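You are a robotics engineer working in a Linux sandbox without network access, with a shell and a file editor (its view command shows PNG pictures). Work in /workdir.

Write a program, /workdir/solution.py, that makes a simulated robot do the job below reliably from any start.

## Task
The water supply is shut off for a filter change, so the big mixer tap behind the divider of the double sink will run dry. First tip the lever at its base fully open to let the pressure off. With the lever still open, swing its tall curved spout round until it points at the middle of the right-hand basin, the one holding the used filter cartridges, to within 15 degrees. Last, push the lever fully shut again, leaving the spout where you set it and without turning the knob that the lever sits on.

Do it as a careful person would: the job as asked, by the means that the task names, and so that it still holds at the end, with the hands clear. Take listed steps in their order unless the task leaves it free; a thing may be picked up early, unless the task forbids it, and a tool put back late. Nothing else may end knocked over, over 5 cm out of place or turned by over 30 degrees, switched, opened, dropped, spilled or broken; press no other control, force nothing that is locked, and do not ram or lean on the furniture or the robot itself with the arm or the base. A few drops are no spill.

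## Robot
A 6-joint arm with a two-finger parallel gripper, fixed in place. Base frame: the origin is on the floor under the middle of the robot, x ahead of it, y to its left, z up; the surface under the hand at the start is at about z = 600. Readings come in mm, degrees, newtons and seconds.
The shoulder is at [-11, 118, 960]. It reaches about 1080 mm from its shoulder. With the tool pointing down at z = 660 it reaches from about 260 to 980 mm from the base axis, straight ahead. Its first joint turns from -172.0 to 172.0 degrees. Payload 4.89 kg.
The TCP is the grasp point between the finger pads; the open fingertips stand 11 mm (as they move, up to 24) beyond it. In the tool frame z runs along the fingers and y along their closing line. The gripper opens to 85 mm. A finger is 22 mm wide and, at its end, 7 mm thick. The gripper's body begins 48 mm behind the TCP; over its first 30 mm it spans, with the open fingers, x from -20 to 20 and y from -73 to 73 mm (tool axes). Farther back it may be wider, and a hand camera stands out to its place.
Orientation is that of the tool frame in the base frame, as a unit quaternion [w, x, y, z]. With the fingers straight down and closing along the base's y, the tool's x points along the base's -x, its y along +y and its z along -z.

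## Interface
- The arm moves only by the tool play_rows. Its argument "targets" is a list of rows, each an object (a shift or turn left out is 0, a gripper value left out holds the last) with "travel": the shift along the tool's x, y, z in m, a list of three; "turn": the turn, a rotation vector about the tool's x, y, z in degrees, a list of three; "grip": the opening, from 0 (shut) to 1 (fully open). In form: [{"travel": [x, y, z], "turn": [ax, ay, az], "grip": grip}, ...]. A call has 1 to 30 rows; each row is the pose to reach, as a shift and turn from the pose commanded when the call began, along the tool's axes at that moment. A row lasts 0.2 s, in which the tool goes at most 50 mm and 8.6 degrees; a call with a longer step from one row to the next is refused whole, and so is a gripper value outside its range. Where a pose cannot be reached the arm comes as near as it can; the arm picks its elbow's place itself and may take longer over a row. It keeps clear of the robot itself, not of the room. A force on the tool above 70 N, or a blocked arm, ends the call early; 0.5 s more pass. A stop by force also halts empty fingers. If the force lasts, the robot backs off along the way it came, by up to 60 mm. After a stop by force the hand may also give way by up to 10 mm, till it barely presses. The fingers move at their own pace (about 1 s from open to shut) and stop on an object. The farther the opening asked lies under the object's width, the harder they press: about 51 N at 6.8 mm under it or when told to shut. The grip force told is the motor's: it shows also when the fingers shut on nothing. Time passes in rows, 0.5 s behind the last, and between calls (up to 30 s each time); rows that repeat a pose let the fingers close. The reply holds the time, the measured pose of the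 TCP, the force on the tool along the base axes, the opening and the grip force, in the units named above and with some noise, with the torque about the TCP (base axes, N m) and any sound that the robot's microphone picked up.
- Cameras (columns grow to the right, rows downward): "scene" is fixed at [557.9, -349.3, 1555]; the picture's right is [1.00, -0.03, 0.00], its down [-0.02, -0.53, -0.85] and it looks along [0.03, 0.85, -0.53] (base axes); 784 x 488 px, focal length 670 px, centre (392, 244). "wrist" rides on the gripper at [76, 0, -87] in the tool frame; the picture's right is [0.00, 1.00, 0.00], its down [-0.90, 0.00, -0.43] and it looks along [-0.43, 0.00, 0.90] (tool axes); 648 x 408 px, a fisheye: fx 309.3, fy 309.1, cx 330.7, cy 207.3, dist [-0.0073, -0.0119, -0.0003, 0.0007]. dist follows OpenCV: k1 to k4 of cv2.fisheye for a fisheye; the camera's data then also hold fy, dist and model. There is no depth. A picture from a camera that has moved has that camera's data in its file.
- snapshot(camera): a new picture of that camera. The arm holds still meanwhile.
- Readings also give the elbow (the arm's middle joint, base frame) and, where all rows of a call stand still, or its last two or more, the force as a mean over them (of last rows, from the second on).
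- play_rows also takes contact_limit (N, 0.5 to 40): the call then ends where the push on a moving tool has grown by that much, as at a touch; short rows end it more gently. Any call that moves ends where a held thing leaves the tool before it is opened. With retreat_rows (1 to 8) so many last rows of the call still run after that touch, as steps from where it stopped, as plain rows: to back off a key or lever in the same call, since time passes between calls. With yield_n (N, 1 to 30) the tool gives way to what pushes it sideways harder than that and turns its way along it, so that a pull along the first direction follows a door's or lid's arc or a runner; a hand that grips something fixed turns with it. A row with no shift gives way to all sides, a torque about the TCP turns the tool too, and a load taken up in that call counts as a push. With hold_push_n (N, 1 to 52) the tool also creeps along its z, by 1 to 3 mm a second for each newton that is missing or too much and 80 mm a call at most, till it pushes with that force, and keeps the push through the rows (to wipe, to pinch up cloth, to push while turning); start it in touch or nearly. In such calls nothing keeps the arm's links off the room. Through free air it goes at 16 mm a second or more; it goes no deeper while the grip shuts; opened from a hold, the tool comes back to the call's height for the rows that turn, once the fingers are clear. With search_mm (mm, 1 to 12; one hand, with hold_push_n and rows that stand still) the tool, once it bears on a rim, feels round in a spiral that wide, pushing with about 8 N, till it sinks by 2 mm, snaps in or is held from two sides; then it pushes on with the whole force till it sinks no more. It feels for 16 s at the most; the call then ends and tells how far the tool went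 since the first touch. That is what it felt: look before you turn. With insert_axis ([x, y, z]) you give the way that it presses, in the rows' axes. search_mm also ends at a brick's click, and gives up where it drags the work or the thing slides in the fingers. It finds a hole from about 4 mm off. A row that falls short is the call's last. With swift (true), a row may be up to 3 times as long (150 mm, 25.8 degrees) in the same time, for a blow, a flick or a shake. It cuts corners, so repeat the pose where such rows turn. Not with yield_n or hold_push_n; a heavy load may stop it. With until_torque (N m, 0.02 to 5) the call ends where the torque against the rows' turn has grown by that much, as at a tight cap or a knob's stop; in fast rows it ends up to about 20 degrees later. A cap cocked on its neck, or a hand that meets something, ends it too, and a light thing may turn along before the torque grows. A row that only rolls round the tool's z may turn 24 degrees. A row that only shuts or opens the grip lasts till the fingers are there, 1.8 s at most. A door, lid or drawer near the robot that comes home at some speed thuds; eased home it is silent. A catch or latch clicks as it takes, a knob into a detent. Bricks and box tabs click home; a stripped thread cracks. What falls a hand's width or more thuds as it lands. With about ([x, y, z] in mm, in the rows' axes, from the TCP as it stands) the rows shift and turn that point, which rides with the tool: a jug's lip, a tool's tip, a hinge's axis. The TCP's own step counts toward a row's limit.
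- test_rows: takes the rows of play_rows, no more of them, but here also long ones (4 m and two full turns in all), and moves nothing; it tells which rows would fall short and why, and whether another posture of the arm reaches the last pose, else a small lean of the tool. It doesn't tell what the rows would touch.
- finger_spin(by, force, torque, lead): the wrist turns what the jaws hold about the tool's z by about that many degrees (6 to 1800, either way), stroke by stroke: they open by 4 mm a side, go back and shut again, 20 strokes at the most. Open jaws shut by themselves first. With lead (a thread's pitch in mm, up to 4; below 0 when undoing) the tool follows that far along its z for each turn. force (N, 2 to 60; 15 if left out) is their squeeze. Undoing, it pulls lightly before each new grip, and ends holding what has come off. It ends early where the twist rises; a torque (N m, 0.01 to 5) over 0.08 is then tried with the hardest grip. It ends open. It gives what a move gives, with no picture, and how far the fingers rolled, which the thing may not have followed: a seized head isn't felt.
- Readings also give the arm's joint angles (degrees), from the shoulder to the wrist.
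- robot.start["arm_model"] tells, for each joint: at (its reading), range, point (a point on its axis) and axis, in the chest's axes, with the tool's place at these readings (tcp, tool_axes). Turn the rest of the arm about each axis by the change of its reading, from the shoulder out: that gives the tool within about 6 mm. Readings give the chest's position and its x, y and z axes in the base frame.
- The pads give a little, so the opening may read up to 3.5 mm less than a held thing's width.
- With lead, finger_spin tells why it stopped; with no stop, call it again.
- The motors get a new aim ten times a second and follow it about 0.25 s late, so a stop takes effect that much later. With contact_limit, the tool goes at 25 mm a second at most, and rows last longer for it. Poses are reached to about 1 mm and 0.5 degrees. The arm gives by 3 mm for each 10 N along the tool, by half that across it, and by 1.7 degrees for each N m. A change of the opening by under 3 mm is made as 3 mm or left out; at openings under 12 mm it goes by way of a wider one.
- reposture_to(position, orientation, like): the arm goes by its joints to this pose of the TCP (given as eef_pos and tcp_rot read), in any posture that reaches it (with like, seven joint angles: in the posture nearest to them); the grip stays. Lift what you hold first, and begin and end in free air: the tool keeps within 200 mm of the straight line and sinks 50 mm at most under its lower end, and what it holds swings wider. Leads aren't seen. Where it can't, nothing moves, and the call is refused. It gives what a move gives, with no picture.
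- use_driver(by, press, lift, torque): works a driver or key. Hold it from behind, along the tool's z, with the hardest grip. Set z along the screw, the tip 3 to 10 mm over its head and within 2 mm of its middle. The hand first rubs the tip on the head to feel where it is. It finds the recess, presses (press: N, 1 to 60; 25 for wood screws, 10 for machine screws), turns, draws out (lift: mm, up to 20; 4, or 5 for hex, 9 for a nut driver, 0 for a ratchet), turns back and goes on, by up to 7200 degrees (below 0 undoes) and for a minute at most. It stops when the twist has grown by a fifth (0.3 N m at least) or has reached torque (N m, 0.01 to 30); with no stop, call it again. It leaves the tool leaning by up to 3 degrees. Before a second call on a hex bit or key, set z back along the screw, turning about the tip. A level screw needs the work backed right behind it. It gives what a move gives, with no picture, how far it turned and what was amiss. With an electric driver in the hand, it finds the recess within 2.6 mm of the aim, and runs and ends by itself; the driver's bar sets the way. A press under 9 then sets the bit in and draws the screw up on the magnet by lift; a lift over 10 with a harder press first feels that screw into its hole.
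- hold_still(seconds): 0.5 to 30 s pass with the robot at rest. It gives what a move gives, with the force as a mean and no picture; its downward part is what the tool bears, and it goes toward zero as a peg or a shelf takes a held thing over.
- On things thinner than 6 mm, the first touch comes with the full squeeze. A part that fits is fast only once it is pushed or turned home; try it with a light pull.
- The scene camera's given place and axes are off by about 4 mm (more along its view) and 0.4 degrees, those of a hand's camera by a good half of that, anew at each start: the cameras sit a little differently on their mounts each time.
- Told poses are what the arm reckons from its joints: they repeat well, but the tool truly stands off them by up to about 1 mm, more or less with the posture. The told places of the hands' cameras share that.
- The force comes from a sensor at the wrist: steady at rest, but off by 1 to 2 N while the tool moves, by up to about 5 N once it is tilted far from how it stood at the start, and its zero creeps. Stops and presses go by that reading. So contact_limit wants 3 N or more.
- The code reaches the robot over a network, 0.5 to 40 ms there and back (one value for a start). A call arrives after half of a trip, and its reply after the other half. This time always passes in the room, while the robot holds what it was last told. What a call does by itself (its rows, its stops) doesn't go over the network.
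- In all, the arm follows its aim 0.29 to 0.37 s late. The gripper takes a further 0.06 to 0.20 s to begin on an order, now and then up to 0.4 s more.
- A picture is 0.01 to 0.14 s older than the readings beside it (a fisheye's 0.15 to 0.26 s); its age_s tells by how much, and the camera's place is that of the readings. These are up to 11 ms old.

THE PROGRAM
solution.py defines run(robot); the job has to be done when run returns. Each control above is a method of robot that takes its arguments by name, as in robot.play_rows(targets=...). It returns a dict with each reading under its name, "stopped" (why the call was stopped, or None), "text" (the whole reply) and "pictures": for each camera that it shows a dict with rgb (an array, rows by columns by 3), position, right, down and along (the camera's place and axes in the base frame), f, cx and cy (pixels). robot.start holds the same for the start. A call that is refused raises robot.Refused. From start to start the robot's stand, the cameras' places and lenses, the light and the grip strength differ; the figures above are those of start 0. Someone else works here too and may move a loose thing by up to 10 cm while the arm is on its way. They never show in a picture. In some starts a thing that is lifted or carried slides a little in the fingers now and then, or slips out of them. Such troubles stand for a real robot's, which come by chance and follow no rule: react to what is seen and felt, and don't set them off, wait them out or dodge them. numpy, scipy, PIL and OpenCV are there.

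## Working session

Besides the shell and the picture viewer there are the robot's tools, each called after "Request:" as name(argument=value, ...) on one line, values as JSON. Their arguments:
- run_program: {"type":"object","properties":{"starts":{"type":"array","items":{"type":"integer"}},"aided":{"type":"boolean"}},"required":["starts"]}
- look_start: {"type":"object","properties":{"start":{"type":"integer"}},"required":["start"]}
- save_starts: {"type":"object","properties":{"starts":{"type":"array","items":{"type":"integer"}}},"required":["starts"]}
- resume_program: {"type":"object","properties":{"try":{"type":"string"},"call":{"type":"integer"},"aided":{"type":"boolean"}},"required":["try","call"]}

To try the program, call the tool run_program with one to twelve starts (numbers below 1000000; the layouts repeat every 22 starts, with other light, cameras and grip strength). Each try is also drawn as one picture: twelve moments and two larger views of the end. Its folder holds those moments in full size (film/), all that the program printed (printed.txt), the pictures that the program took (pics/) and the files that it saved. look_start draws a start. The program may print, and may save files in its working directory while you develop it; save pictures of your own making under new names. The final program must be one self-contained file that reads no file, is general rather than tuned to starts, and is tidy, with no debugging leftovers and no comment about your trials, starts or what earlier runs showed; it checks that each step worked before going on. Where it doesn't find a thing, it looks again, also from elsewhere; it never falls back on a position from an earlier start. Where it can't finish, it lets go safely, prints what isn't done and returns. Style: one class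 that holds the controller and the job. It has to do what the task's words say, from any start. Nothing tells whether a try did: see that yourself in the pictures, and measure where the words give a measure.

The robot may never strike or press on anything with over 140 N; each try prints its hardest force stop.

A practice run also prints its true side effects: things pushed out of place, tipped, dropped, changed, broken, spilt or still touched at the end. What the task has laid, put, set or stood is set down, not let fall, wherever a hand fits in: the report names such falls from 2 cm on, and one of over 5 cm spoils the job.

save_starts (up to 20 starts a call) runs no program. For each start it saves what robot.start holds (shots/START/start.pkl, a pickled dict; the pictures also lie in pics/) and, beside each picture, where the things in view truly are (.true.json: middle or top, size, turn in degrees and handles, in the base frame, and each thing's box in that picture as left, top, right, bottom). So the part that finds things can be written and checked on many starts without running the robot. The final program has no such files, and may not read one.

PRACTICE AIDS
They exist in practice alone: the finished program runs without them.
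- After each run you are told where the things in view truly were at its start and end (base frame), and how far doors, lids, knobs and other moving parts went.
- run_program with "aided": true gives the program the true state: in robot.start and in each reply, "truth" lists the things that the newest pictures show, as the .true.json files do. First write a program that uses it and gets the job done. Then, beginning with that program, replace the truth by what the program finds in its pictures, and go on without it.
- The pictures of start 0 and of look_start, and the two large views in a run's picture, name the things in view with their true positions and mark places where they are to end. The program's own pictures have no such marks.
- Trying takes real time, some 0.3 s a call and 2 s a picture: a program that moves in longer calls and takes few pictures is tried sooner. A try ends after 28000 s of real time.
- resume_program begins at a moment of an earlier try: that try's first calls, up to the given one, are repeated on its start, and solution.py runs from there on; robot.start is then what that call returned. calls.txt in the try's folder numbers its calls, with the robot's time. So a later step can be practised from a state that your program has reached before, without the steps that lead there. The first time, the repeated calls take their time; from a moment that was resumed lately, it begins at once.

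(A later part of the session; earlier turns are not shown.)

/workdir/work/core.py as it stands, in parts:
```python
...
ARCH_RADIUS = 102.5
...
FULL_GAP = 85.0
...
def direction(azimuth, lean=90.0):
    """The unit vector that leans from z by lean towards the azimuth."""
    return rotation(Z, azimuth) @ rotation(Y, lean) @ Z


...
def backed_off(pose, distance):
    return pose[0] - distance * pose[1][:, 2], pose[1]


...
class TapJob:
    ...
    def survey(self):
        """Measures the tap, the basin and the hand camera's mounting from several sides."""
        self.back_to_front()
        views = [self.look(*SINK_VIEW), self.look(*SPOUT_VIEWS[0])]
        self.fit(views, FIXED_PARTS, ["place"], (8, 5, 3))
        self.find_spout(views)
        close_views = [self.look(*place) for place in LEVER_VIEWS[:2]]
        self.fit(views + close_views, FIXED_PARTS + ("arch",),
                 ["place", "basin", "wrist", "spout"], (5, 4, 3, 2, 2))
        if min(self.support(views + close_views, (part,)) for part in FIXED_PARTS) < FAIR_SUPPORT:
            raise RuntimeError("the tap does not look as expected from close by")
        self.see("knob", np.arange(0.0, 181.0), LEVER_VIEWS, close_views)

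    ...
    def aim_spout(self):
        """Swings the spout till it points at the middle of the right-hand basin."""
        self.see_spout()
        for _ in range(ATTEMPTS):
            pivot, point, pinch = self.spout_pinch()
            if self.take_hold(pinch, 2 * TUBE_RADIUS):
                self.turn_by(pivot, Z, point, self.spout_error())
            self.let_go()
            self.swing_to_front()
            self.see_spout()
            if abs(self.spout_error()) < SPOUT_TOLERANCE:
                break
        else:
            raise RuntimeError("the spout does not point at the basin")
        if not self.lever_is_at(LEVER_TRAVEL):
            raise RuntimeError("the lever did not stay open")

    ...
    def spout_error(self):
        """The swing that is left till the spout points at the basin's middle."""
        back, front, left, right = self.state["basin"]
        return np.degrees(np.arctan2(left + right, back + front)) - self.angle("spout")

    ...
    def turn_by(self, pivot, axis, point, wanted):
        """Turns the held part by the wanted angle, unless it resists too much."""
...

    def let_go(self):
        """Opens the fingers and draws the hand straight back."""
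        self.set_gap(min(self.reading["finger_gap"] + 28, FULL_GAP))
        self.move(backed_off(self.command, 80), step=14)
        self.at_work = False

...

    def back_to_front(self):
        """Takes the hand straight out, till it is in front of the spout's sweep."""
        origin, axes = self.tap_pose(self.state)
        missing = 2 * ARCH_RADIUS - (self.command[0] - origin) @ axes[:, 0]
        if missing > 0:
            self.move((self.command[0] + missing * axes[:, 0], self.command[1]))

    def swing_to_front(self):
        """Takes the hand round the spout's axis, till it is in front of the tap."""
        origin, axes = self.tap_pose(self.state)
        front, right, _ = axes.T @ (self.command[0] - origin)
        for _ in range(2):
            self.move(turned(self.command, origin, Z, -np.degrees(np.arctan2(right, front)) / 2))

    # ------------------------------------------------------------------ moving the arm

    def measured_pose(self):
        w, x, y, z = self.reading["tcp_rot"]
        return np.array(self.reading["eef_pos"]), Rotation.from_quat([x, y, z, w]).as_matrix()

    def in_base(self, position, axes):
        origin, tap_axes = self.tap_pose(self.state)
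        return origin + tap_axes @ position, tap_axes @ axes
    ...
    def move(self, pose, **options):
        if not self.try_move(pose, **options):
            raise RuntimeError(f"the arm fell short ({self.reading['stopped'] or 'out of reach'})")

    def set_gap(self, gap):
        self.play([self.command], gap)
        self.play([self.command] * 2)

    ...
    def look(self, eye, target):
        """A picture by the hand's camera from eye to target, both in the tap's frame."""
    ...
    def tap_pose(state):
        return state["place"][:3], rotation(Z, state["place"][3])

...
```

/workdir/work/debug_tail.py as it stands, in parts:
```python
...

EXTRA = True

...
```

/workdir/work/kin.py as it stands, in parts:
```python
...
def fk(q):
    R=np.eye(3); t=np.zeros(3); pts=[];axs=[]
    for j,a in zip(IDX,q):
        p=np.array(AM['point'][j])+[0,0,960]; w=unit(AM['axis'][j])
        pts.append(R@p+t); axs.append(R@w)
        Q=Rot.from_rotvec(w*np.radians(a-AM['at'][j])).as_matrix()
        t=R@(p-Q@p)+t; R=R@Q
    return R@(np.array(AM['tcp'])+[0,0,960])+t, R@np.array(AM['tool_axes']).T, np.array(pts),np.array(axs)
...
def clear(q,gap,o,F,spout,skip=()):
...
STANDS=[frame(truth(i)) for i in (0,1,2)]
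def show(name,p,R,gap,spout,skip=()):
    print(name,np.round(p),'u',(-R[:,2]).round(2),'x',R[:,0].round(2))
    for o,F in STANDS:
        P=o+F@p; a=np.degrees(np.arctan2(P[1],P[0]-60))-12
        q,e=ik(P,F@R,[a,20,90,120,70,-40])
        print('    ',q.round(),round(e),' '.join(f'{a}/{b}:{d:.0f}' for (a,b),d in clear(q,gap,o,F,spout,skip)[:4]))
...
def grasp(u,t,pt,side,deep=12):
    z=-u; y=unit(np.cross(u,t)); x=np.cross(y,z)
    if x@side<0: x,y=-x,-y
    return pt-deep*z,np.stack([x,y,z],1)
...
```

Request:
run_program(starts=[0,1,2], aided=true)

```text
start 0: the program ran to its end; ended at 204 s after 161 calls; force stops 0; side effects: none; picture: runs/008_start0/film.png
truly, at the start (base frame, mm): mixer lever middle [781.0, 303.0, 876.0], turned to 0.0 degrees (shut 0.0, open 28.0); mixer spout middle [718.0, 363.0, 1089.0], turned to 0.0 degrees (shut 0.0, open 80.0)
truly, at the end (base frame, mm): mixer lever middle [780.0, 303.0, 876.0], turned to 0.0 degrees (shut 0.0, open 28.0); mixer spout middle [788.0, 284.0, 1089.0], turned to 78.1 degrees (shut 0.0, open 80.0); mixer heat knob middle [756.0, 326.0, 846.0], turned to 0.8 degrees (shut 0.0, open 96.0)
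truly, parts that move: mixer lever turns from 0 (shut) to 28 (open) degrees: 0 at the start, 0 to 28 on the way, 0 at the end; mixer spout turns from 0 (shut) to 80 (open) degrees: 0 at the start, -0.6 to 78.1 on the way, 78.1 at the end; mixer heat knob turns from 0 (shut) to 96 (open) degrees: -0 at the start, -0 to 0.8 on the way, 0.8 at the end; drinking tap lever turns from 0 (shut) to 90 (open) degrees: 0 at the start, 0 to 0 on the way, 0 at the end
.6 -0.2] None
[  96.4]   turn 2.0 come 2.0 push 2.7 [-2.9  2.5 -0.2] [-0.04  0.35  0.07] 24.6
[  98.1]   turn 4.0 come 4.0 push 1.8 [-2.6  1.5 -0.4] [-0.01  0.33  0.03] 24.6
[  99.9]   turn 19.0 come 18.9 push 2.5 [-4.1  1.1 -0.6] [ 0.04 -0.17  0.02] 24.6
[ 101.6]   turn 34.0 come 33.9 push 3.3 [-5.1  0.3 -0.8] [-0.07  0.18  0.19] 24.6
[ 103.2]   turn 49.0 come 48.9 push 4.3 [-4.5  1.3 -0.6] [-0.17  0.14  0.27] 24.6
[ 104.9]   turn 64.0 come 63.8 push 3.9 [-4.4 -0.4 -1.5] [ 0.07 -0.11  0.2 ] 24.6
[ 106.6]   turn 78.6 come 78.3 push 3.3 [-3.7 -2.1 -1.7] [0.11 0.31 0.34] 24.6
[ 107.4]   turn 78.3 come 78.3 push 2.0 [-2.3 -1.9 -1.9] [0.02 0.22 0.24] 24.6
[ 109.8] gap 52.6 53.0
[ 123.0] spout [35.34] 0.72 1
[ 123.0] spout [35.45] 0.71 2
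[ 123.0] spout [35.44] 0.71 3
[ 136.2] lever [30.26] 0.66 1
[ 136.2] lever [30.78] 0.77 2
[ 136.2] lever [30.88] 0.78 3
[ 136.2] lever [31.01] 0.77 4
[ 148.4] gap 0 9.8
[ 148.4] hold True 9.8 50.7 [-1.4 -2.7  0.1] None
[ 149.4]   turn 3.0 come 2.5 push 1.4 [-0.2 -2.7 -0.3] [-0.32  0.21 -0.09] 9.8
[ 150.5]   turn 6.0 come 5.3 push 3.8 [-2.2 -4.  -0.3] [-0.4   0.19 -0.05] 9.8
[ 151.6]   turn 9.0 come 8.6 push 5.1 [-2.8 -4.2 -3. ] [-0.14 -0.02  0.19] 9.8
[ 152.7]   turn 12.0 come 11.7 push 4.7 [-2.  -5.  -2.1] [-0.28  0.11  0.08] 9.8
[ 153.7]   turn 15.0 come 14.2 push 5.2 [-2.9 -4.4 -2.1] [-0.22 -0.07  0.12] 9.8
[ 154.8]   turn 18.0 come 17.5 push 4.1 [-2.1 -3.5 -2.9] [-0.24  0.02  0.06] 9.8
[ 155.9]   turn 21.0 come 20.1 push 3.9 [-0.6 -5.  -2.5] [-0.18  0.17  0.07] 9.8
[ 156.9]   turn 24.0 come 23.4 push 6.5 [-3.4 -5.8 -2.8] [-0.12 -0.01  0.27] 9.8
[ 158.0]   turn 27.0 come 26.2 push 4.0 [-2.1 -3.4 -4.2] [-0.27  0.04  0.08] 9.8
[ 158.9]   turn 28.0 come 26.3 push 9.4 [-5.2 -8.  -4.6] [ 0.02 -0.09 -0.19] 9.8
[ 159.8]   turn 29.0 come 26.3 push 11.8 [-8.4 -8.1 -4.3] [ 0.17 -0.1  -0.43] 10.1
[ 160.6]   turn 30.0 come 26.4 push 15.3 [-10.7 -10.9  -4.3] [ 0.28 -0.23 -0.77] 10.1
[ 162.1]   turn 27.4 come 26.3 push 6.7 [-4.1 -5.3 -2.8] [-0.2   0.17  0.19] 9.8
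[ 165.5] gap 37.8 37.4
[ 181.6] lever [-2.27] 0.78 1
[ 181.6] lever [-1.19] 0.81 2
[ 181.6] lever [-1.08] 0.81 3
[ 181.6] lever [-1.12] 0.81 4
[ 193.1] knob [43.78] 0.83 1
[ 193.1] knob [43.45] 0.79 2
[ 193.1] knob [43.4] 0.77 3
[ 193.1] knob [43.22] 0.77 4
[ 203.8] spout [35.35] 0.73 1
[ 203.8] spout [35.43] 0.72 2
[ 203.8] spout [35.4] 0.73 3
Done: the lever was opened and shut again, the spout is 0.6 degrees off the basin's middle, and the knob has turned by 0.5.
[ 203.8] end

start 1: the program ran to its end; ended at 203 s after 161 calls; force stops 0; side effects: none; picture: runs/008_start1/film.png
truly, at the start (base frame, mm): mixer lever middle [710.0, 303.0, 876.0], turned to 0.0 degrees (shut 0.0, open 28.0); mixer spout middle [647.0, 363.0, 1089.0], turned to 0.0 degrees (shut 0.0, open 80.0)
truly, at the end (base frame, mm): mixer lever middle [710.0, 303.0, 876.0], turned to -0.0 degrees (shut 0.0, open 28.0); mixer spout middle [719.0, 284.0, 1089.0], turned to 79.0 degrees (shut 0.0, open 80.0); mixer heat knob middle [685.0, 326.0, 846.0], turned to 1.0 degrees (shut 0.0, open 96.0)
truly, parts that move: mixer lever turns from 0 (shut) to 28 (open) degrees: 0 at the start, 0 to 28 on the way, -0 at the end; mixer spout turns from 0 (shut) to 80 (open) degrees: 0 at the start, 0 to 79.1 on the way, 79 at the end; mixer heat knob turns from 0 (shut) to 96 (open) degrees: -0 at the start, -0 to 1 on the way, 1 at the end; drinking tap lever turns from 0 (shut) to 90 (open) degrees: 0 at the start, 0 to 0 on the way, 0 at the end
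2 0.11] 24.4
[  97.1]   turn 4.0 come 3.7 push 0.9 [-1.7  0.7  0. ] [-0.14  0.36  0.02] 24.4
[  98.8]   turn 19.0 come 18.5 push 2.1 [-1.9  1.5  1.9] [-0.06  0.2   0.33] 24.4
[ 100.5]   turn 34.0 come 33.5 push 2.5 [-2.4  1.3  1.9] [-0.08  0.02  0.3 ] 24.4
[ 102.1]   turn 49.0 come 48.5 push 1.8 [-1.7  0.7  1.6] [-0.06  0.06  0.3 ] 24.4
[ 103.8]   turn 64.0 come 63.6 push 3.1 [-3.5 -0.3 -2.2] [ 0.15 -0.11  0.37] 24.4
[ 105.5]   turn 78.7 come 78.2 push 3.5 [-3.3  1.5 -2.4] [0.27 0.1  0.26] 24.4
[ 106.3]   turn 78.2 come 78.1 push 0.9 [-1.  -0.8 -2.5] [ 0.23 -0.11  0.31] 24.4
[ 108.8] gap 52.4 52.0
[ 121.9] spout [36.32] 0.66 1
[ 121.9] spout [36.41] 0.65 2
[ 121.9] spout [36.34] 0.65 3
[ 134.9] lever [31.36] 0.61 1
[ 134.9] lever [31.16] 0.68 2
[ 134.9] lever [31.28] 0.67 3
[ 134.9] lever [30.07] 0.69 4
[ 147.1] gap 0 9.6
[ 147.1] hold True 9.6 51.9 [ 0.  -2.9  0.5] None
[ 148.1]   turn 3.0 come 2.5 push 1.5 [-0.7 -1.8 -0.4] [0.01 0.   0.13] 9.6
[ 149.2]   turn 6.0 come 5.8 push 3.3 [-2.7 -1.9 -0.4] [-0.03 -0.16  0.29] 9.6
[ 150.3]   turn 9.0 come 8.7 push 3.2 [-1.8 -2.2 -2.7] [-0.05 -0.16  0.23] 9.6
[ 151.3]   turn 12.0 come 11.8 push 4.4 [-3.4 -1.9 -3.1] [0.09 0.04 0.27] 9.6
[ 152.4]   turn 15.0 come 14.9 push 3.5 [-3.  -1.  -3.4] [-0.32 -0.2   0.13] 9.6
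[ 153.5]   turn 18.0 come 17.7 push 3.7 [-2.5 -2.  -4.1] [-0.03 -0.27  0.26] 9.6
[ 154.5]   turn 21.0 come 20.8 push 3.0 [-3.3 -0.3 -3.6] [ 0.04 -0.12  0.13] 9.6
[ 155.6]   turn 24.0 come 23.5 push 2.9 [-2.6 -1.1 -3.7] [ 0.05 -0.13  0.21] 9.6
[ 156.7]   turn 27.0 come 26.8 push 1.8 [-1.6 -0.8 -5.6] [ 0.12 -0.17  0.22] 9.6
[ 157.5]   turn 28.0 come 27.0 push 5.3 [-5.1 -2.3 -5.7] [ 0.32 -0.28 -0.12] 9.6
[ 158.4]   turn 29.0 come 27.2 push 8.7 [-7.8 -4.4 -3.8] [ 0.32 -0.41 -0.46] 10.0
[ 159.2]   turn 30.0 come 27.2 push 11.8 [-9.6 -7.  -5.5] [ 0.55 -0.38 -0.77] 10.0
[ 160.1]   turn 31.0 come 27.3 push 15.5 [-14.1  -7.7  -2.9] [ 0.59 -0.36 -0.92] 10.0
[ 161.6]   turn 28.3 come 27.3 push 4.9 [-5.3 -1.5 -4. ] [ 0.22 -0.1   0.05] 9.6
[ 165.2] gap 37.6 37.2
[ 181.1] lever [-6.25] 0.77 1
[ 181.1] lever [-3.49] 0.63 2
[ 181.1] lever [-3.39] 0.68 3
[ 181.1] lever [-2.87] 0.66 4
[ 192.4] knob [43.98] 0.68 1
[ 192.4] knob [43.63] 0.71 2
[ 192.4] knob [43.36] 0.65 3
[ 192.4] knob [43.42] 0.67 4
[ 202.9] spout [36.38] 0.67 1
[ 202.9] spout [36.46] 0.66 2
[ 202.9] spout [36.4] 0.67 3
Done: the lever was opened and shut again, the spout is -0.5 degrees off the basin's middle, and the knob has turned by 0.8.
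[ 202.9] end

start 2: the program ran to its end; ended at 114 s after 87 calls; force stops 0; side effects: none; picture: runs/008_start2/film.png
truly, at the start (base frame, mm): mixer lever middle [303.0, -781.0, 876.0], turned to 0.0 degrees (shut 0.0, open 28.0); mixer spout middle [363.0, -718.0, 1089.0], turned to 0.0 degrees (shut 0.0, open 80.0)
truly, at the end (base frame, mm): mixer lever middle [291.0, -764.0, 872.0], turned to 27.3 degrees (shut 0.0, open 28.0); mixer spout middle [284.0, -788.0, 1089.0], turned to 78.0 degrees (shut 0.0, open 80.0); cream cleaner bottle cap middle [54.0, -1060.0, 1026.0], turned -143.0 degrees; dish soap bottle cap middle [112.0, -1080.0, 1036.0], turned -141.0 degrees; mixer heat knob middle [326.0, -756.0, 846.0], turned to 0.0 degrees (shut 0.0, open 96.0); foam can cap middle [15.0, -1016.0, 943.0], turned -159.0 degrees; old scouring sponge middle [319.0, -867.0, 811.0]; drinking tap lever middle [138.0, -999.0, 832.0], turned to 0.0 degrees (shut 0.0, open 90.0)
truly, parts that move: mixer lever turns from 0 (shut) to 28 (open) degrees: 0 at the start, 0 to 28 on the way, 27.3 at the end; mixer spout turns from 0 (shut) to 80 (open) degrees: 0 at the start, -0.9 to 78 on the way, 78 at the end; mixer heat knob turns from 0 (shut) to 96 (open) degrees: -0 at the start, -0 to 1.6 on the way, 0 at the end; drinking tap lever turns from 0 (shut) to 90 (open) degrees: 0 at the start, 0 to 0 on the way, 0 at the end
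4.0 come 22.5 push -3.0 [-6.6 -0.3 -0.8] [-0.01  0.06  0.38] 9.9
[  47.2]   turn 27.0 come 25.6 push -2.4 [-7.  -1.  -1.3] [-0.13 -0.13  0.42] 9.9
[  48.0]   turn 28.0 come 26.5 push -3.3 [-7.2  0.  -1.4] [0.03 0.16 0.38] 9.9
[  48.8]   turn 29.0 come 27.5 push -2.3 [-7.2 -0.9 -1. ] [0.02 0.11 0.36] 9.9
[  49.6]   turn 30.0 come 28.5 push -2.2 [-7.  -0.9 -1.2] [0.03 0.25 0.39] 9.9
[  50.4]   turn 31.0 come 28.5 push 1.6 [-6.1 -4.9 -1.3] [0.25 0.31 0.62] 9.9
[  51.2]   turn 32.0 come 28.6 push 2.2 [-5.2 -5.3 -1.4] [0.36 0.59 0.78] 9.9
[  52.0]   turn 33.0 come 28.9 push 4.7 [-4.  -7.6 -1.2] [0.34 0.75 0.91] 9.9
[  52.9]   turn 34.0 come 29.0 push 8.2 [ -2.8 -11.1  -1.2] [0.34 0.88 0.95] 10.5
[  54.3]   turn 30.0 come 28.0 push -3.5 [-7.1  0.6 -0.9] [-0.31  0.51  0.2 ] 9.9
[  57.1] gap 37.9 37.5
[  72.7] lever [30.97] 0.73 1
[  72.7] lever [30.] 0.8 2
[  72.7] lever [30.27] 0.79 3
[  72.7] lever [30.14] 0.78 4
[  82.0] spout [-42.3] 0.65 1
[  82.0] spout [-42.31] 0.66 2
[  82.0] spout [-42.31] 0.66 3
[  93.1] gap 0 24.8
[  93.1] hold True 24.8 55.7 [-0.7 -0.3  0.1] None
[  94.7]   turn 2.0 come 2.1 push 1.6 [ 1.4  1.8 -0.6] [ 0.23 -0.23  0.13] 24.8
[  96.3]   turn 17.0 come 17.0 push 0.6 [-0.3  2.7  1. ] [ 0.16 -0.54  0.28] 24.8
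[  97.9]   turn 32.0 come 32.0 push 1.3 [-3.   6.5 -0.8] [-0.03 -0.62  0.21] 24.8
[  99.6]   turn 47.0 come 47.2 push 2.4 [-5.3  7.6 -0.9] [ 0.17 -0.45  0.42] 24.8
[ 101.2]   turn 62.0 come 62.0 push 2.9 [-8.7  7.3 -0.6] [ 0.18 -0.33  0.27] 24.8
[ 102.8]   turn 77.0 come 77.1 push 3.9 [-9.   5.5  0. ] [ 0.25 -0.34  0.32] 24.8
[ 104.4]   turn 78.2 come 78.2 push 3.3 [-8.5  4.7  0.3] [ 0.27 -0.3   0.26] 24.5
[ 105.2]   turn 78.2 come 78.3 push 1.0 [-7.7  2.2  0.1] [ 0.1  -0.41 -0.03] 24.5
[ 108.3] gap 52.5 53.3
[ 113.7] SHORT [ 152.79 -691.14 1180.5 ] [ 141.  -726.  1180.4] clock: 113.7
eef_pos: [141.0, -726.0, 1180.4]
tcp_rot: [0.419, 0.142, 0.894, -0.069]
wrist_force: [-2.2, -1.4, -2.4]
torque: [0.05, -0.48, 0.17]
finger_gap: 53.3
grasp_force: 0.1
joint angles: [-109.6, 23.5, 0.0, 68.3, 90.1, 39.7, -92.4]
elbow: [9.9, -162.0, 1349.9]
out of reach, approached as far as the arm can: row 1 (row 1: the arm would meet the robot's body; short by 18.0 mm and 4.0 degrees)
joints allow a turn about the tool's z of: [260.0, -80.0]
chest position: [0.0, 0.0, 960.1]
chest axes: [[1.0, 0.0, 0.0], [0.0, 1.0, 0.0], [0.0, 0.0, 1.0]]
Stopped: the arm fell short (out of reach). Not done: swing the spout, shut the lever, check the result.
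[ 113.7] end
```

```bash
cd /workdir/work; python3 - <<'EOF'
from kin import *
o,F=STANDS[2]
for q in ([-111.7,30.2,54.1,74.0,41.5,-103.4],[-109.6,23.5,68.3,90.1,39.7,-92.4]):
    print(clear(q,50,o,F,36)[:2], fk(q)[2][2:4].round())
s=open('core.py').read()
def rep(a,b):
    global s
    assert s.count(a)==1,(s.count(a),a)
    s=s.replace(a,b)
a=s.index("    def back_to_front("); b=s.index("    # ------------------------------------------------------------------ moving the arm")
s=s[:a]+'''    def go_to_front(self):
        """Takes the hand, without turning it, to the front of the tap, beyond the spout's sweep."""
        origin, axes = self.tap_pose(self.state)
        front, _, up = axes.T @ (self.command[0] - origin)
        self.move((origin + axes @ [max(front, 2 * ARCH_RADIUS), 0, up], self.command[1]))

'''+s[b:]
rep("self.swing_to_front()","self.go_to_front()")
rep('''        self.back_to_front()
        views = [self.look(*SINK''','''        views = [self.look(*SINK''')
rep("self.back_to_front()","self.go_to_front()")
open('core.py','w').write(s)
EOF
python3 t_clear.py 2 1 >c2.txt & python3 t_clear.py 1 1 > c0.txt; wait; grep -E -A1 'go_to|let_go|mast:[1-4]?[0-9]( |$)' c2.txt; echo; grep -E -A1 'go_to|let_go|mast:[1-4]?[0-9]( |$)' c0.txt;
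```

```text
[(('fore', 'mast'), np.float64(13.53719409294213)), (('finger', 'spout'), np.float64(80.08046535416383))] [[ -12. -201. 1327.]
 [-157. -564. 1366.]]
[(('fore', 'mast'), np.float64(21.957429611666768)), (('finger', 'spout'), np.float64(49.10719684214436))] [[  10. -162. 1350.]
 [-122. -531. 1337.]]
['let_go', 'set_lever', 'run'] [155.  24. 148.] [-97.  30. 108. 177.  59.  46.] 0 finger/body:37 finger/counter:61 finger/spout:66 link/body:67
['go_to_front', 'set_lever', 'run'] [205.   0. 148.] [-99.  25. 117. 180.  57.  43.] 0 fore/mast:57 cam/spout:90 finger/counter:106 finger/body:110
['look', 'see', 'lever_is_at'] [187. -16.  94.] [-95.  31. 117. 187.  64. -29.] 0 fore/mast:59 finger/counter:69 cam/counter:70 link/counter:89
--
['turn', 'turn_by', 'aim_spout'] [170.  61. 337.] [-104.   21.   83.  117.   41.  -73.] 0 finger/spout:-0 link/spout:14 grip/spout:33 fore/mast:41
['turn', 'turn_by', 'aim_spout'] [149. 103. 337.] [-105.   34.   59.   88.   40.  -97.] 0 finger/spout:-0 link/spout:14 grip/spout:33 fore/mast:39
['turn', 'turn_by', 'aim_spout'] [146. 107. 337.] [-105.   35.   57.   85.   40.  -99.] 0 finger/spout:-0 link/spout:14 grip/spout:33 fore/mast:45
['let_go', 'aim_spout', 'run'] [196. 143. 388.] [-109.   35.   48.   71.   41. -106.] 0 finger/spout:13 fore/mast:29 link/spout:36 grip/spout:46
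['go_to_front', 'aim_spout', 'run'] [205.   0. 388.] [-104.   17.   76.   87.   40.  -98.] 0 fore/mast:26 finger/spout:33 link/spout:58 grip/spout:97
['look', 'see', 'see_spout'] [262. -33. 502.] [-97.   1.  77. 101.  70. -39.] 0 fore/mast:42 finger/spout:73 link/spout:82 grip/spout:131
['look', 'see', 'lever_is_at'] [187. -16.  94.] [-95.  31. 117. 187.  64. -29.] 0 fore/mast:66 finger/counter:69 cam/counter:70 link/spout:88
--
['let_go', 'set_lever', 'run'] [ 93.  23. 174.] [-86.  32.  85. 143.  82.  32.] 0 finger/body:22 link/spout:25 finger/spout:31 link/body:35
['go_to_front', 'set_lever', 'run'] [205.   0. 174.] [-91.  19. 105. 149.  80.  27.] 0 cam/spout:40 grip/spout:68 w3/spout:71 link/spout:77
['look', 'see', 'lever_is_at'] [187. -16.  94.] [-95.  31. 117. 187.  64. -29.] 0 finger/counter:69 cam/counter:70 fore/mast:77 cam/spout:79

['let_go', 'set_lever', 'run'] [155.  24. 148.] [ -0.  20. 127. 189.  63.  51.] 0 finger/body:37 finger/counter:61 finger/spout:66 link/body:67
['go_to_front', 'set_lever', 'run'] [205.   0. 148.] [ -3.  14. 136. 191.  61.  49.] 0 cam/spout:90 finger/counter:106 finger/body:110 link/cart:112
['look', 'see', 'lever_is_at'] [187. -16.  94.] [  3.  23. 135. 199.  69. -23.] 0 finger/counter:69 cam/counter:70 link/counter:89 link/cart:89
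--
['let_go', 'aim_spout', 'run'] [196. 143. 388.] [ -18.   14.   79.   82.   41. -104.] 0 finger/spout:13 link/spout:36 grip/spout:46 cam/spout:78
['go_to_front', 'aim_spout', 'run'] [205.   0. 388.] [-11.  -1.  98.  94.  40. -93.] 0 finger/spout:33 link/spout:58 grip/spout:97 cam/spout:130
['look', 'see', 'see_spout'] [262. -33. 502.] [  0. -15.  91. 102.  73. -32.] 0 finger/spout:73 link/spout:82 fore/mast:112 grip/spout:131
--
['let_go', 'set_lever', 'run'] [ 93.  23. 174.] [ 12.  20. 104. 150.  86.  39.] 0 finger/body:22 link/spout:25 finger/spout:31 link/body:35
['go_to_front', 'set_lever', 'run'] [205.   0. 174.] [  6.   6. 122. 154.  83.  34.] 0 cam/spout:40 grip/spout:68 w3/spout:71 link/spout:77
['look', 'see', 'lever_is_at'] [187. -16.  94.] [  3.  23. 135. 199.  69. -23.] 0 finger/counter:69 cam/counter:70 cam/spout:79 link/counter:89
```

```bash
cd /workdir/work; python3 - <<'EOF'
s=open('core.py').read()
def rep(a,b):
    global s
    assert s.count(a)==1,(s.count(a),a)
    s=s.replace(a,b)
rep('''                self.turn_by(pivot, Z, point, self.spout_error())
            self.let_go()
            self.go_to_front()
''','''                self.turn_by(pivot, Z, point, self.spout_error())
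            self.let_go(upward=True)
''')
rep('''    def let_go(self):
        """Opens the fingers and draws the hand straight back."""
        self.set_gap(min(self.reading["finger_gap"] + 28, FULL_GAP))
        self.move(backed_off(self.command, 80), step=14)
''','''    def let_go(self, upward=False):
        """Opens the fingers and draws the hand straight back, or straight up."""
        self.set_gap(min(self.reading["finger_gap"] + 28, FULL_GAP))
        position, axes = self.command
        self.move((position + 100 * Z, axes) if upward else backed_off(self.command, 80), step=14)
''')
open('core.py','w').write(s)
EOF
python3 t_clear.py 2 1 >c2.txt ;  grep -E -A1 'aim_spout|mast:[1-4]?[0-9]( |$)' c2.txt; python3 - <<'EOF'
from kin import *
import core as S
for sp in (-42,36):
  out,back=S.direction(sp),S.direction(sp,50); p=102.5*(out+back)+[0,0,1061]; al=S.direction(sp,140)
  p,R=grasp(back,al,p,out,0)
  for dz in (0,50,100): show('up',p+[0,0,dz],R,55,sp)
EOF
cat core.py debug_tail.py | sed 's/^EXTRA = True/EXTRA = False/' > ../solution.py
```

```text
['take_hold', 'aim_spout', 'run'] [ 214. -194.  427.] [-67.  -5. 108. 151. 105.  13.] 0 cam/cupb:74 fore/mast:76 grip/cupb:90 link/cupb:93
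['take_hold', 'aim_spout', 'run'] [ 165. -150.  372.] [-70.   5. 106. 160. 103.  11.] 0 finger/spout:36 link/spout:71 cam/cupb:74 w3/cupb:85
['take_hold', 'aim_spout', 'run'] [ 134. -122.  337.] [-71.  12. 104. 164. 102.  10.] 0 finger/spout:14 link/spout:29 grip/spout:33 cam/spout:65
['turn', 'turn_by', 'aim_spout'] [ 138. -117.  337.] [-73.  11. 105. 165.  99.   8.] 0 finger/spout:-0 link/spout:14 grip/spout:33 cam/spout:65
['turn', 'turn_by', 'aim_spout'] [164. -77. 337.] [-84.   8. 109. 166.  79.  -9.] 0 finger/spout:-0 link/spout:14 grip/spout:33 cam/spout:65
['turn', 'turn_by', 'aim_spout'] [178. -32. 337.] [-94.   9. 106. 158.  61. -28.] 0 finger/spout:-0 link/spout:14 grip/spout:33 cam/spout:65
['turn', 'turn_by', 'aim_spout'] [180.  15. 337.] [-101.   13.   98.  141.   48.  -49.] 0 finger/spout:-0 link/spout:14 grip/spout:33 fore/mast:52
['turn', 'turn_by', 'aim_spout'] [170.  61. 337.] [-104.   21.   83.  117.   41.  -73.] 0 finger/spout:-0 link/spout:14 grip/spout:33 fore/mast:41
['turn', 'turn_by', 'aim_spout'] [149. 103. 337.] [-105.   34.   59.   88.   40.  -97.] 0 finger/spout:-0 link/spout:14 grip/spout:33 fore/mast:39
['turn', 'turn_by', 'aim_spout'] [146. 107. 337.] [-105.   35.   57.   85.   40.  -99.] 0 finger/spout:-0 link/spout:14 grip/spout:33 fore/mast:45
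['let_go', 'aim_spout', 'run'] [146. 107. 437.] [-105.   37.   39.   69.   40.  -99.] 0 finger/spout:13 link/spout:32 grip/spout:41 fore/mast:47
['look', 'see', 'see_spout'] [262. -33. 502.] [-97.   1.  77. 101.  70. -39.] 0 fore/mast:40 finger/spout:67 link/spout:100 grip/spout:119
['look', 'see', 'lever_is_at'] [187. -16.  94.] [-95.  31. 117. 187.  64. -29.] 0 fore/mast:66 finger/counter:69 cam/counter:70 link/spout:88
up [ 135. -121. 1127.] u [ 0.57 -0.51  0.64] x [ 0.48 -0.43 -0.77]
     [ 28.  10. 106. 163. 109.  16.] 0 finger/spout:15 link/spout:29 grip/spout:33 cam/spout:65
     [ 32.   3. 113. 163. 112.  20.] 0 finger/spout:15 link/spout:29 grip/spout:33 cam/spout:65
     [-72.  12. 104. 165. 102.  10.] 0 finger/spout:15 link/spout:29 grip/spout:33 cam/spout:65
up [ 135. -121. 1177.] u [ 0.57 -0.51  0.64] x [ 0.48 -0.43 -0.77]
     [ 28.   7. 101. 156. 109.  16.] 0 finger/spout:23 link/spout:53 w3/cupb:61 w2/cupb:66
     [ 32.   0. 108. 155. 112.  20.] 0 finger/spout:23 link/spout:53 w3/cupb:61 w2/cupb:66
     [-72.   9.  99. 157. 102.  10.] 0 finger/spout:23 link/spout:53 w3/cupb:61 w2/cupb:66
up [ 135. -121. 1227.] u [ 0.57 -0.51  0.64] x [ 0.48 -0.43 -0.77]
     [ 28.   6.  95. 148. 109.  16.] 0 w3/cupb:45 grip/cupb:52 finger/spout:58 w2/cupb:64
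     [ 32.  -2. 102. 147. 112.  20.] 0 w3/cupb:45 grip/cupb:52 finger/spout:58 w2/cupb:64
     [-72.   7.  94. 150. 102.  10.] 0 w3/cupb:45 grip/cupb:52 finger/spout:58 w2/cupb:64
up [ 146.  106. 1127.] u [0.62 0.45 0.64] x [ 0.52  0.38 -0.77]
     [-11.  26.  73.  96.  40. -93.] 0 finger/spout:15 link/spout:29 grip/spout:33 cam/spout:65
     [-12.  16.  86.  98.  40. -95.] 0 finger/spout:15 link/spout:29 grip/spout:33 cam/spout:65
     [-105.   35.   57.   85.   40.  -99.] 0 finger/spout:15 link/spout:29 grip/spout:33 fore/mast:47
up [ 146.  106. 1177.] u [0.62 0.45 0.64] x [ 0.52  0.38 -0.77]
     [-11.  25.  66.  89.  40. -93.] 0 finger/spout:23 link/spout:53 grip/spout:68 cam/spout:99
     [-12.  15.  80.  91.  40. -95.] 0 finger/spout:23 link/spout:53 grip/spout:68 cam/spout:99
     [-105.   35.   49.   78.   40.  -99.] 0 finger/spout:23 fore/mast:47 link/spout:53 grip/spout:68
up [ 146.  106. 1227.] u [0.62 0.45 0.64] x [ 0.52  0.38 -0.77]
     [-11.  25.  58.  82.  40. -93.] 0 finger/spout:58 link/spout:89 grip/spout:108 cam/spout:127
     [-12.  15.  73.  84.  40. -95.] 0 finger/spout:58 link/spout:89 grip/spout:108 cam/spout:127
     [-105.   37.   39.   69.   40.  -99.] 0 fore/mast:51 finger/spout:58 link/spout:89 grip/spout:108
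```

Request:
run_program(starts=[2,15], aided=true)

```text
start 2: the program ran to its end; ended at 149 s after 110 calls; force stops 0; side effects: none; picture: runs/009_start2/film.png
truly, at the start (base frame, mm): mixer lever middle [303.0, -781.0, 876.0], turned to 0.0 degrees (shut 0.0, open 28.0); mixer spout middle [363.0, -718.0, 1089.0], turned to 0.0 degrees (shut 0.0, open 80.0)
truly, at the end (base frame, mm): mixer lever middle [303.0, -781.0, 876.0], turned to 0.0 degrees (shut 0.0, open 28.0); mixer spout middle [284.0, -788.0, 1089.0], turned to 78.1 degrees (shut 0.0, open 80.0)
truly, parts that move: mixer lever turns from 0 (shut) to 28 (open) degrees: 0 at the start, 0 to 28 on the way, 0 at the end; mixer spout turns from 0 (shut) to 80 (open) degrees: 0 at the start, -1 to 78.1 on the way, 78.1 at the end; mixer heat knob turns from 0 (shut) to 96 (open) degrees: -0 at the start, -0 to 1.3 on the way, 0.1 at the end; drinking tap lever turns from 0 (shut) to 90 (open) degrees: 0 at the start, 0 to 0 on the way, 0 at the end
[  43.6]   turn 31.0 come 28.8 push 2.9 [-4.2 -5.4 -0.9] [0.26 0.5  0.66] 9.9
[  44.5]   turn 32.0 come 28.7 push 4.6 [-6.1 -8.2 -0.8] [0.3  0.72 0.85] 9.9
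[  45.3]   turn 33.0 come 28.8 push 8.3 [ -3.2 -11.1  -0.7] [0.41 0.9  0.94] 9.9
[  46.7]   turn 29.8 come 28.6 push -2.0 [-7.1 -1.  -0.9] [-0.19  0.35  0.22] 9.6
[  49.5] gap 37.6 37.5
[  59.6] lever [29.48] 0.68 2
[  63.9] spout [-42.27] 0.68 1
[  74.5] gap 0 24.5
[  74.5] hold True 24.5 55.9 [-0.4  0.   0.8] None
[  76.1]   turn 2.0 come 2.1 push 1.6 [ 1.5  1.4 -0.2] [-0.16 -0.19  0.14] 24.5
[  77.8]   turn 17.0 come 16.9 push 1.2 [ 0.1  3.2 -0.3] [ 0.09 -0.24  0.12] 24.8
[  79.4]   turn 32.0 come 31.8 push 1.8 [-2.   6.  -0.5] [-0.32 -0.42  0.22] 24.8
[  81.0]   turn 47.0 come 46.9 push 3.1 [-4.3  7.7 -0.6] [ 0.23 -0.35  0.39] 24.8
[  82.6]   turn 62.0 come 61.7 push 3.6 [-5.2  6.5  0.2] [ 0.31 -0.3   0.45] 24.5
[  84.2]   turn 77.0 come 76.8 push 4.3 [-6.7  5.6  0.3] [ 0.05 -0.37  0.41] 24.5
[  85.8]   turn 78.4 come 78.3 push 2.8 [-6.6  3.9  0.2] [ 0.06 -0.38  0.2 ] 24.5
[  86.6]   turn 78.3 come 78.4 push 1.2 [-6.8  2.3  0. ] [ 0.09 -0.26  0.08] 24.5
[  90.1] gap 52.5 53.3
[  95.9] spout [35.58] 0.69 1
[ 102.9] lever [30.23] 0.76 2
[ 114.3] gap 0 9.9
[ 114.3] hold True 9.9 55.6 [-3.9  2.4  0.1] None
[ 115.3]   turn 3.0 come 2.4 push 6.4 [-5.8  4.5 -0.3] [-0.14  0.16  0.38] 9.9
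[ 116.4]   turn 6.0 come 5.5 push 7.2 [-6.1  5.  -0.5] [-0.06  0.29  0.3 ] 9.9
[ 117.5]   turn 9.0 come 8.5 push 8.3 [-5.8  5.9 -2.3] [-0.1   0.37  0.26] 9.9
[ 118.5]   turn 12.0 come 11.7 push 6.6 [-5.   4.2 -2.7] [-0.2   0.33  0.2 ] 9.9
[ 119.5]   turn 15.0 come 14.4 push 7.2 [-4.6  5.2 -2.4] [-0.3   0.35  0.27] 9.9
[ 120.5]   turn 18.0 come 17.6 push 5.9 [-4.3  3.8 -2.2] [-0.19  0.26  0.18] 9.9
[ 121.5]   turn 21.0 come 20.5 push 6.3 [-4.5  4.2 -2.6] [-0.24  0.08  0.34] 9.9
[ 122.5]   turn 24.0 come 23.4 push 7.2 [-6.3  3.9 -2.6] [-0.03  0.17  0.4 ] 9.9
[ 123.5]   turn 27.0 come 26.1 push 9.9 [-7.5  6.5 -3.2] [-0.15  0.02  0.18] 9.9
[ 124.3]   turn 28.0 come 26.1 push 11.6 [-7.7  8.6 -3.4] [-0.34 -0.17 -0.2 ] 9.9
[ 125.1]   turn 29.0 come 26.3 push 16.5 [-10.9  12.3  -3.2] [-0.24 -0.34 -0.54] 9.9
[ 126.5]   turn 27.3 come 26.1 push 11.1 [-7.6  8.  -2.6] [ 0.12 -0.01  0.06] 9.9
[ 129.2] gap 37.9 38.4
[ 139.1] lever [-1.4] 0.81 2
[ 144.4] knob [42.15] 0.77 2
[ 148.9] spout [35.49] 0.69 1
Done: the lever was opened and shut again, the spout is 0.5 degrees off the basin's middle, and the knob has turned by 0.0.
[ 148.9] end

start 15: the program ran to its end; ended at 162 s after 117 calls; force stops 0; side effects: none; picture: runs/009_start15/film.png
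truly, at the start (base frame, mm): mixer lever middle [710.0, 303.0, 876.0], turned to 0.0 degrees (shut 0.0, open 28.0); mixer spout middle [647.0, 363.0, 1089.0], turned to 0.0 degrees (shut 0.0, open 80.0); mixer heat knob middle [685.0, 326.0, 846.0], turned to -0.0 degrees (shut 0.0, open 96.0)
truly, at the end (base frame, mm): mixer lever middle [710.0, 303.0, 876.0], turned to -0.0 degrees (shut 0.0, open 28.0); mixer spout middle [719.0, 284.0, 1089.0], turned to 79.0 degrees (shut 0.0, open 80.0)
truly, parts that move: mixer lever turns from 0 (shut) to 28 (open) degrees: 0 at the start, 0 to 28 on the way, -0 at the end; mixer spout turns from 0 (shut) to 80 (open) degrees: 0 at the start, 0 to 79 on the way, 79 at the end; mixer heat knob turns from 0 (shut) to 96 (open) degrees: -0 at the start, -0 to 0.9 on the way, 0.9 at the end; drinking tap lever turns from 0 (shut) to 90 (open) degrees: 0 at the start, 0 to 0 on the way, 0 at the end
6
[  55.9]   turn 31.0 come 28.2 push 11.3 [7.9 6.5 6. ] [-0.75  0.1  -0.02] 9.6
[  56.8]   turn 32.0 come 28.2 push 15.4 [12.1  7.4  6.6] [-0.95  0.14  0.09] 10.0
[  58.2]   turn 29.2 come 27.9 push 5.6 [2.5 4.9 4.8] [-0.51 -0.25 -0.4 ] 9.6
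[  60.8] gap 37.6 37.6
[  70.9] lever [30.75] 0.77 2
[  75.2] spout [-42.28] 0.68 1
[  85.7] gap 0 24.4
[  85.7] hold True 24.4 49.7 [ 0.  -0.4  1.7] None
[  87.3]   turn 2.0 come 2.0 push 1.5 [1.8 1.7 1.1] [-0.25 -0.11 -0.07] 24.4
[  89.0]   turn 4.0 come 3.9 push 0.8 [-1.5  0.6  0.3] [-0.21 -0.06 -0.25] 24.4
[  90.6]   turn 19.0 come 18.8 push 2.3 [-2.9  1.3  0.2] [-0.48 -0.18 -0.46] 24.4
[  92.2]   turn 34.0 come 34.0 push 2.8 [-4.9 -0.2 -0.5] [-0.28 -0.22 -0.09] 24.4
[  93.8]   turn 49.0 come 48.8 push 3.3 [-4.   0.2 -1.2] [-0.55 -0.02  0.02] 24.4
[  95.4]   turn 64.0 come 63.8 push 3.1 [-3.6 -0.6 -2. ] [-0.31 -0.13  0.05] 24.4
[  97.0]   turn 78.5 come 78.4 push 2.3 [-2.9 -3.6 -1.4] [-0.23  0.06  0.25] 24.4
[  97.8]   turn 78.4 come 78.5 push 0.2 [-0.6 -2.5 -1.4] [-0.48  0.2   0.04] 24.4
[ 101.1] gap 52.4 52.0
[ 108.1] spout [36.34] 0.69 1
[ 115.1] lever [30.67] 0.8 2
[ 126.4] gap 0 9.6
[ 126.4] hold True 9.6 49.7 [ 0.2 -2.  -0.1] None
[ 127.4]   turn 3.0 come 2.3 push 3.4 [-1.3 -3.3 -3.1] [-0.33 -0.11 -0.05] 9.6
[ 128.4]   turn 6.0 come 5.4 push 2.3 [-0.6 -2.4 -2.8] [-0.63 -0.06 -0.29] 9.6
[ 129.4]   turn 9.0 come 8.5 push 2.4 [-0.4 -2.7 -3.1] [-0.34 -0.04 -0.2 ] 9.6
[ 130.4]   turn 12.0 come 11.6 push 1.7 [ 0.  -2.7 -1.3] [-0.49 -0.03 -0.17] 9.6
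[ 131.4]   turn 15.0 come 14.3 push 3.4 [-1.4 -3.4 -2. ] [-0.48 -0.21 -0.19] 9.6
[ 132.4]   turn 18.0 come 17.8 push 3.9 [-1.3 -4.3 -2.3] [-0.45 -0.07 -0.06] 9.6
[ 133.5]   turn 21.0 come 20.7 push 3.3 [-1.1 -3.6 -1.4] [-0.34 -0.07 -0.03] 9.6
[ 134.5]   turn 24.0 come 23.2 push 3.3 [-0.6 -4.2 -1.4] [-0.25 -0.12  0.  ] 9.6
[ 135.5]   turn 27.0 come 26.3 push 2.2 [ 0.1 -3.3 -0.6] [-0.36 -0.06  0.04] 9.6
[ 136.3]   turn 28.0 come 26.6 push 4.7 [-1.9 -4.8 -0.8] [-0.4  -0.01 -0.2 ] 9.6
[ 137.1]   turn 29.0 come 26.7 push 9.6 [-6.9 -6.7 -1.4] [-0.15 -0.39 -0.58] 10.0
[ 137.9]   turn 30.0 come 26.8 push 14.2 [-10.8  -9.2  -1.1] [ 0.14 -0.4  -0.8 ] 10.0
[ 139.3]   turn 27.8 come 26.8 push 6.3 [-3.5 -5.4 -0.8] [-0.33  0.   -0.12] 9.6
[ 142.1] gap 37.6 37.6
[ 152.0] lever [-2.88] 0.76 2
[ 157.4] knob [43.65] 0.76 2
[ 161.8] spout [36.35] 0.69 1
Done: the lever was opened and shut again, the spout is -0.3 degrees off the basin's middle, and the knob has turned by 0.8.
[ 161.8] end
```

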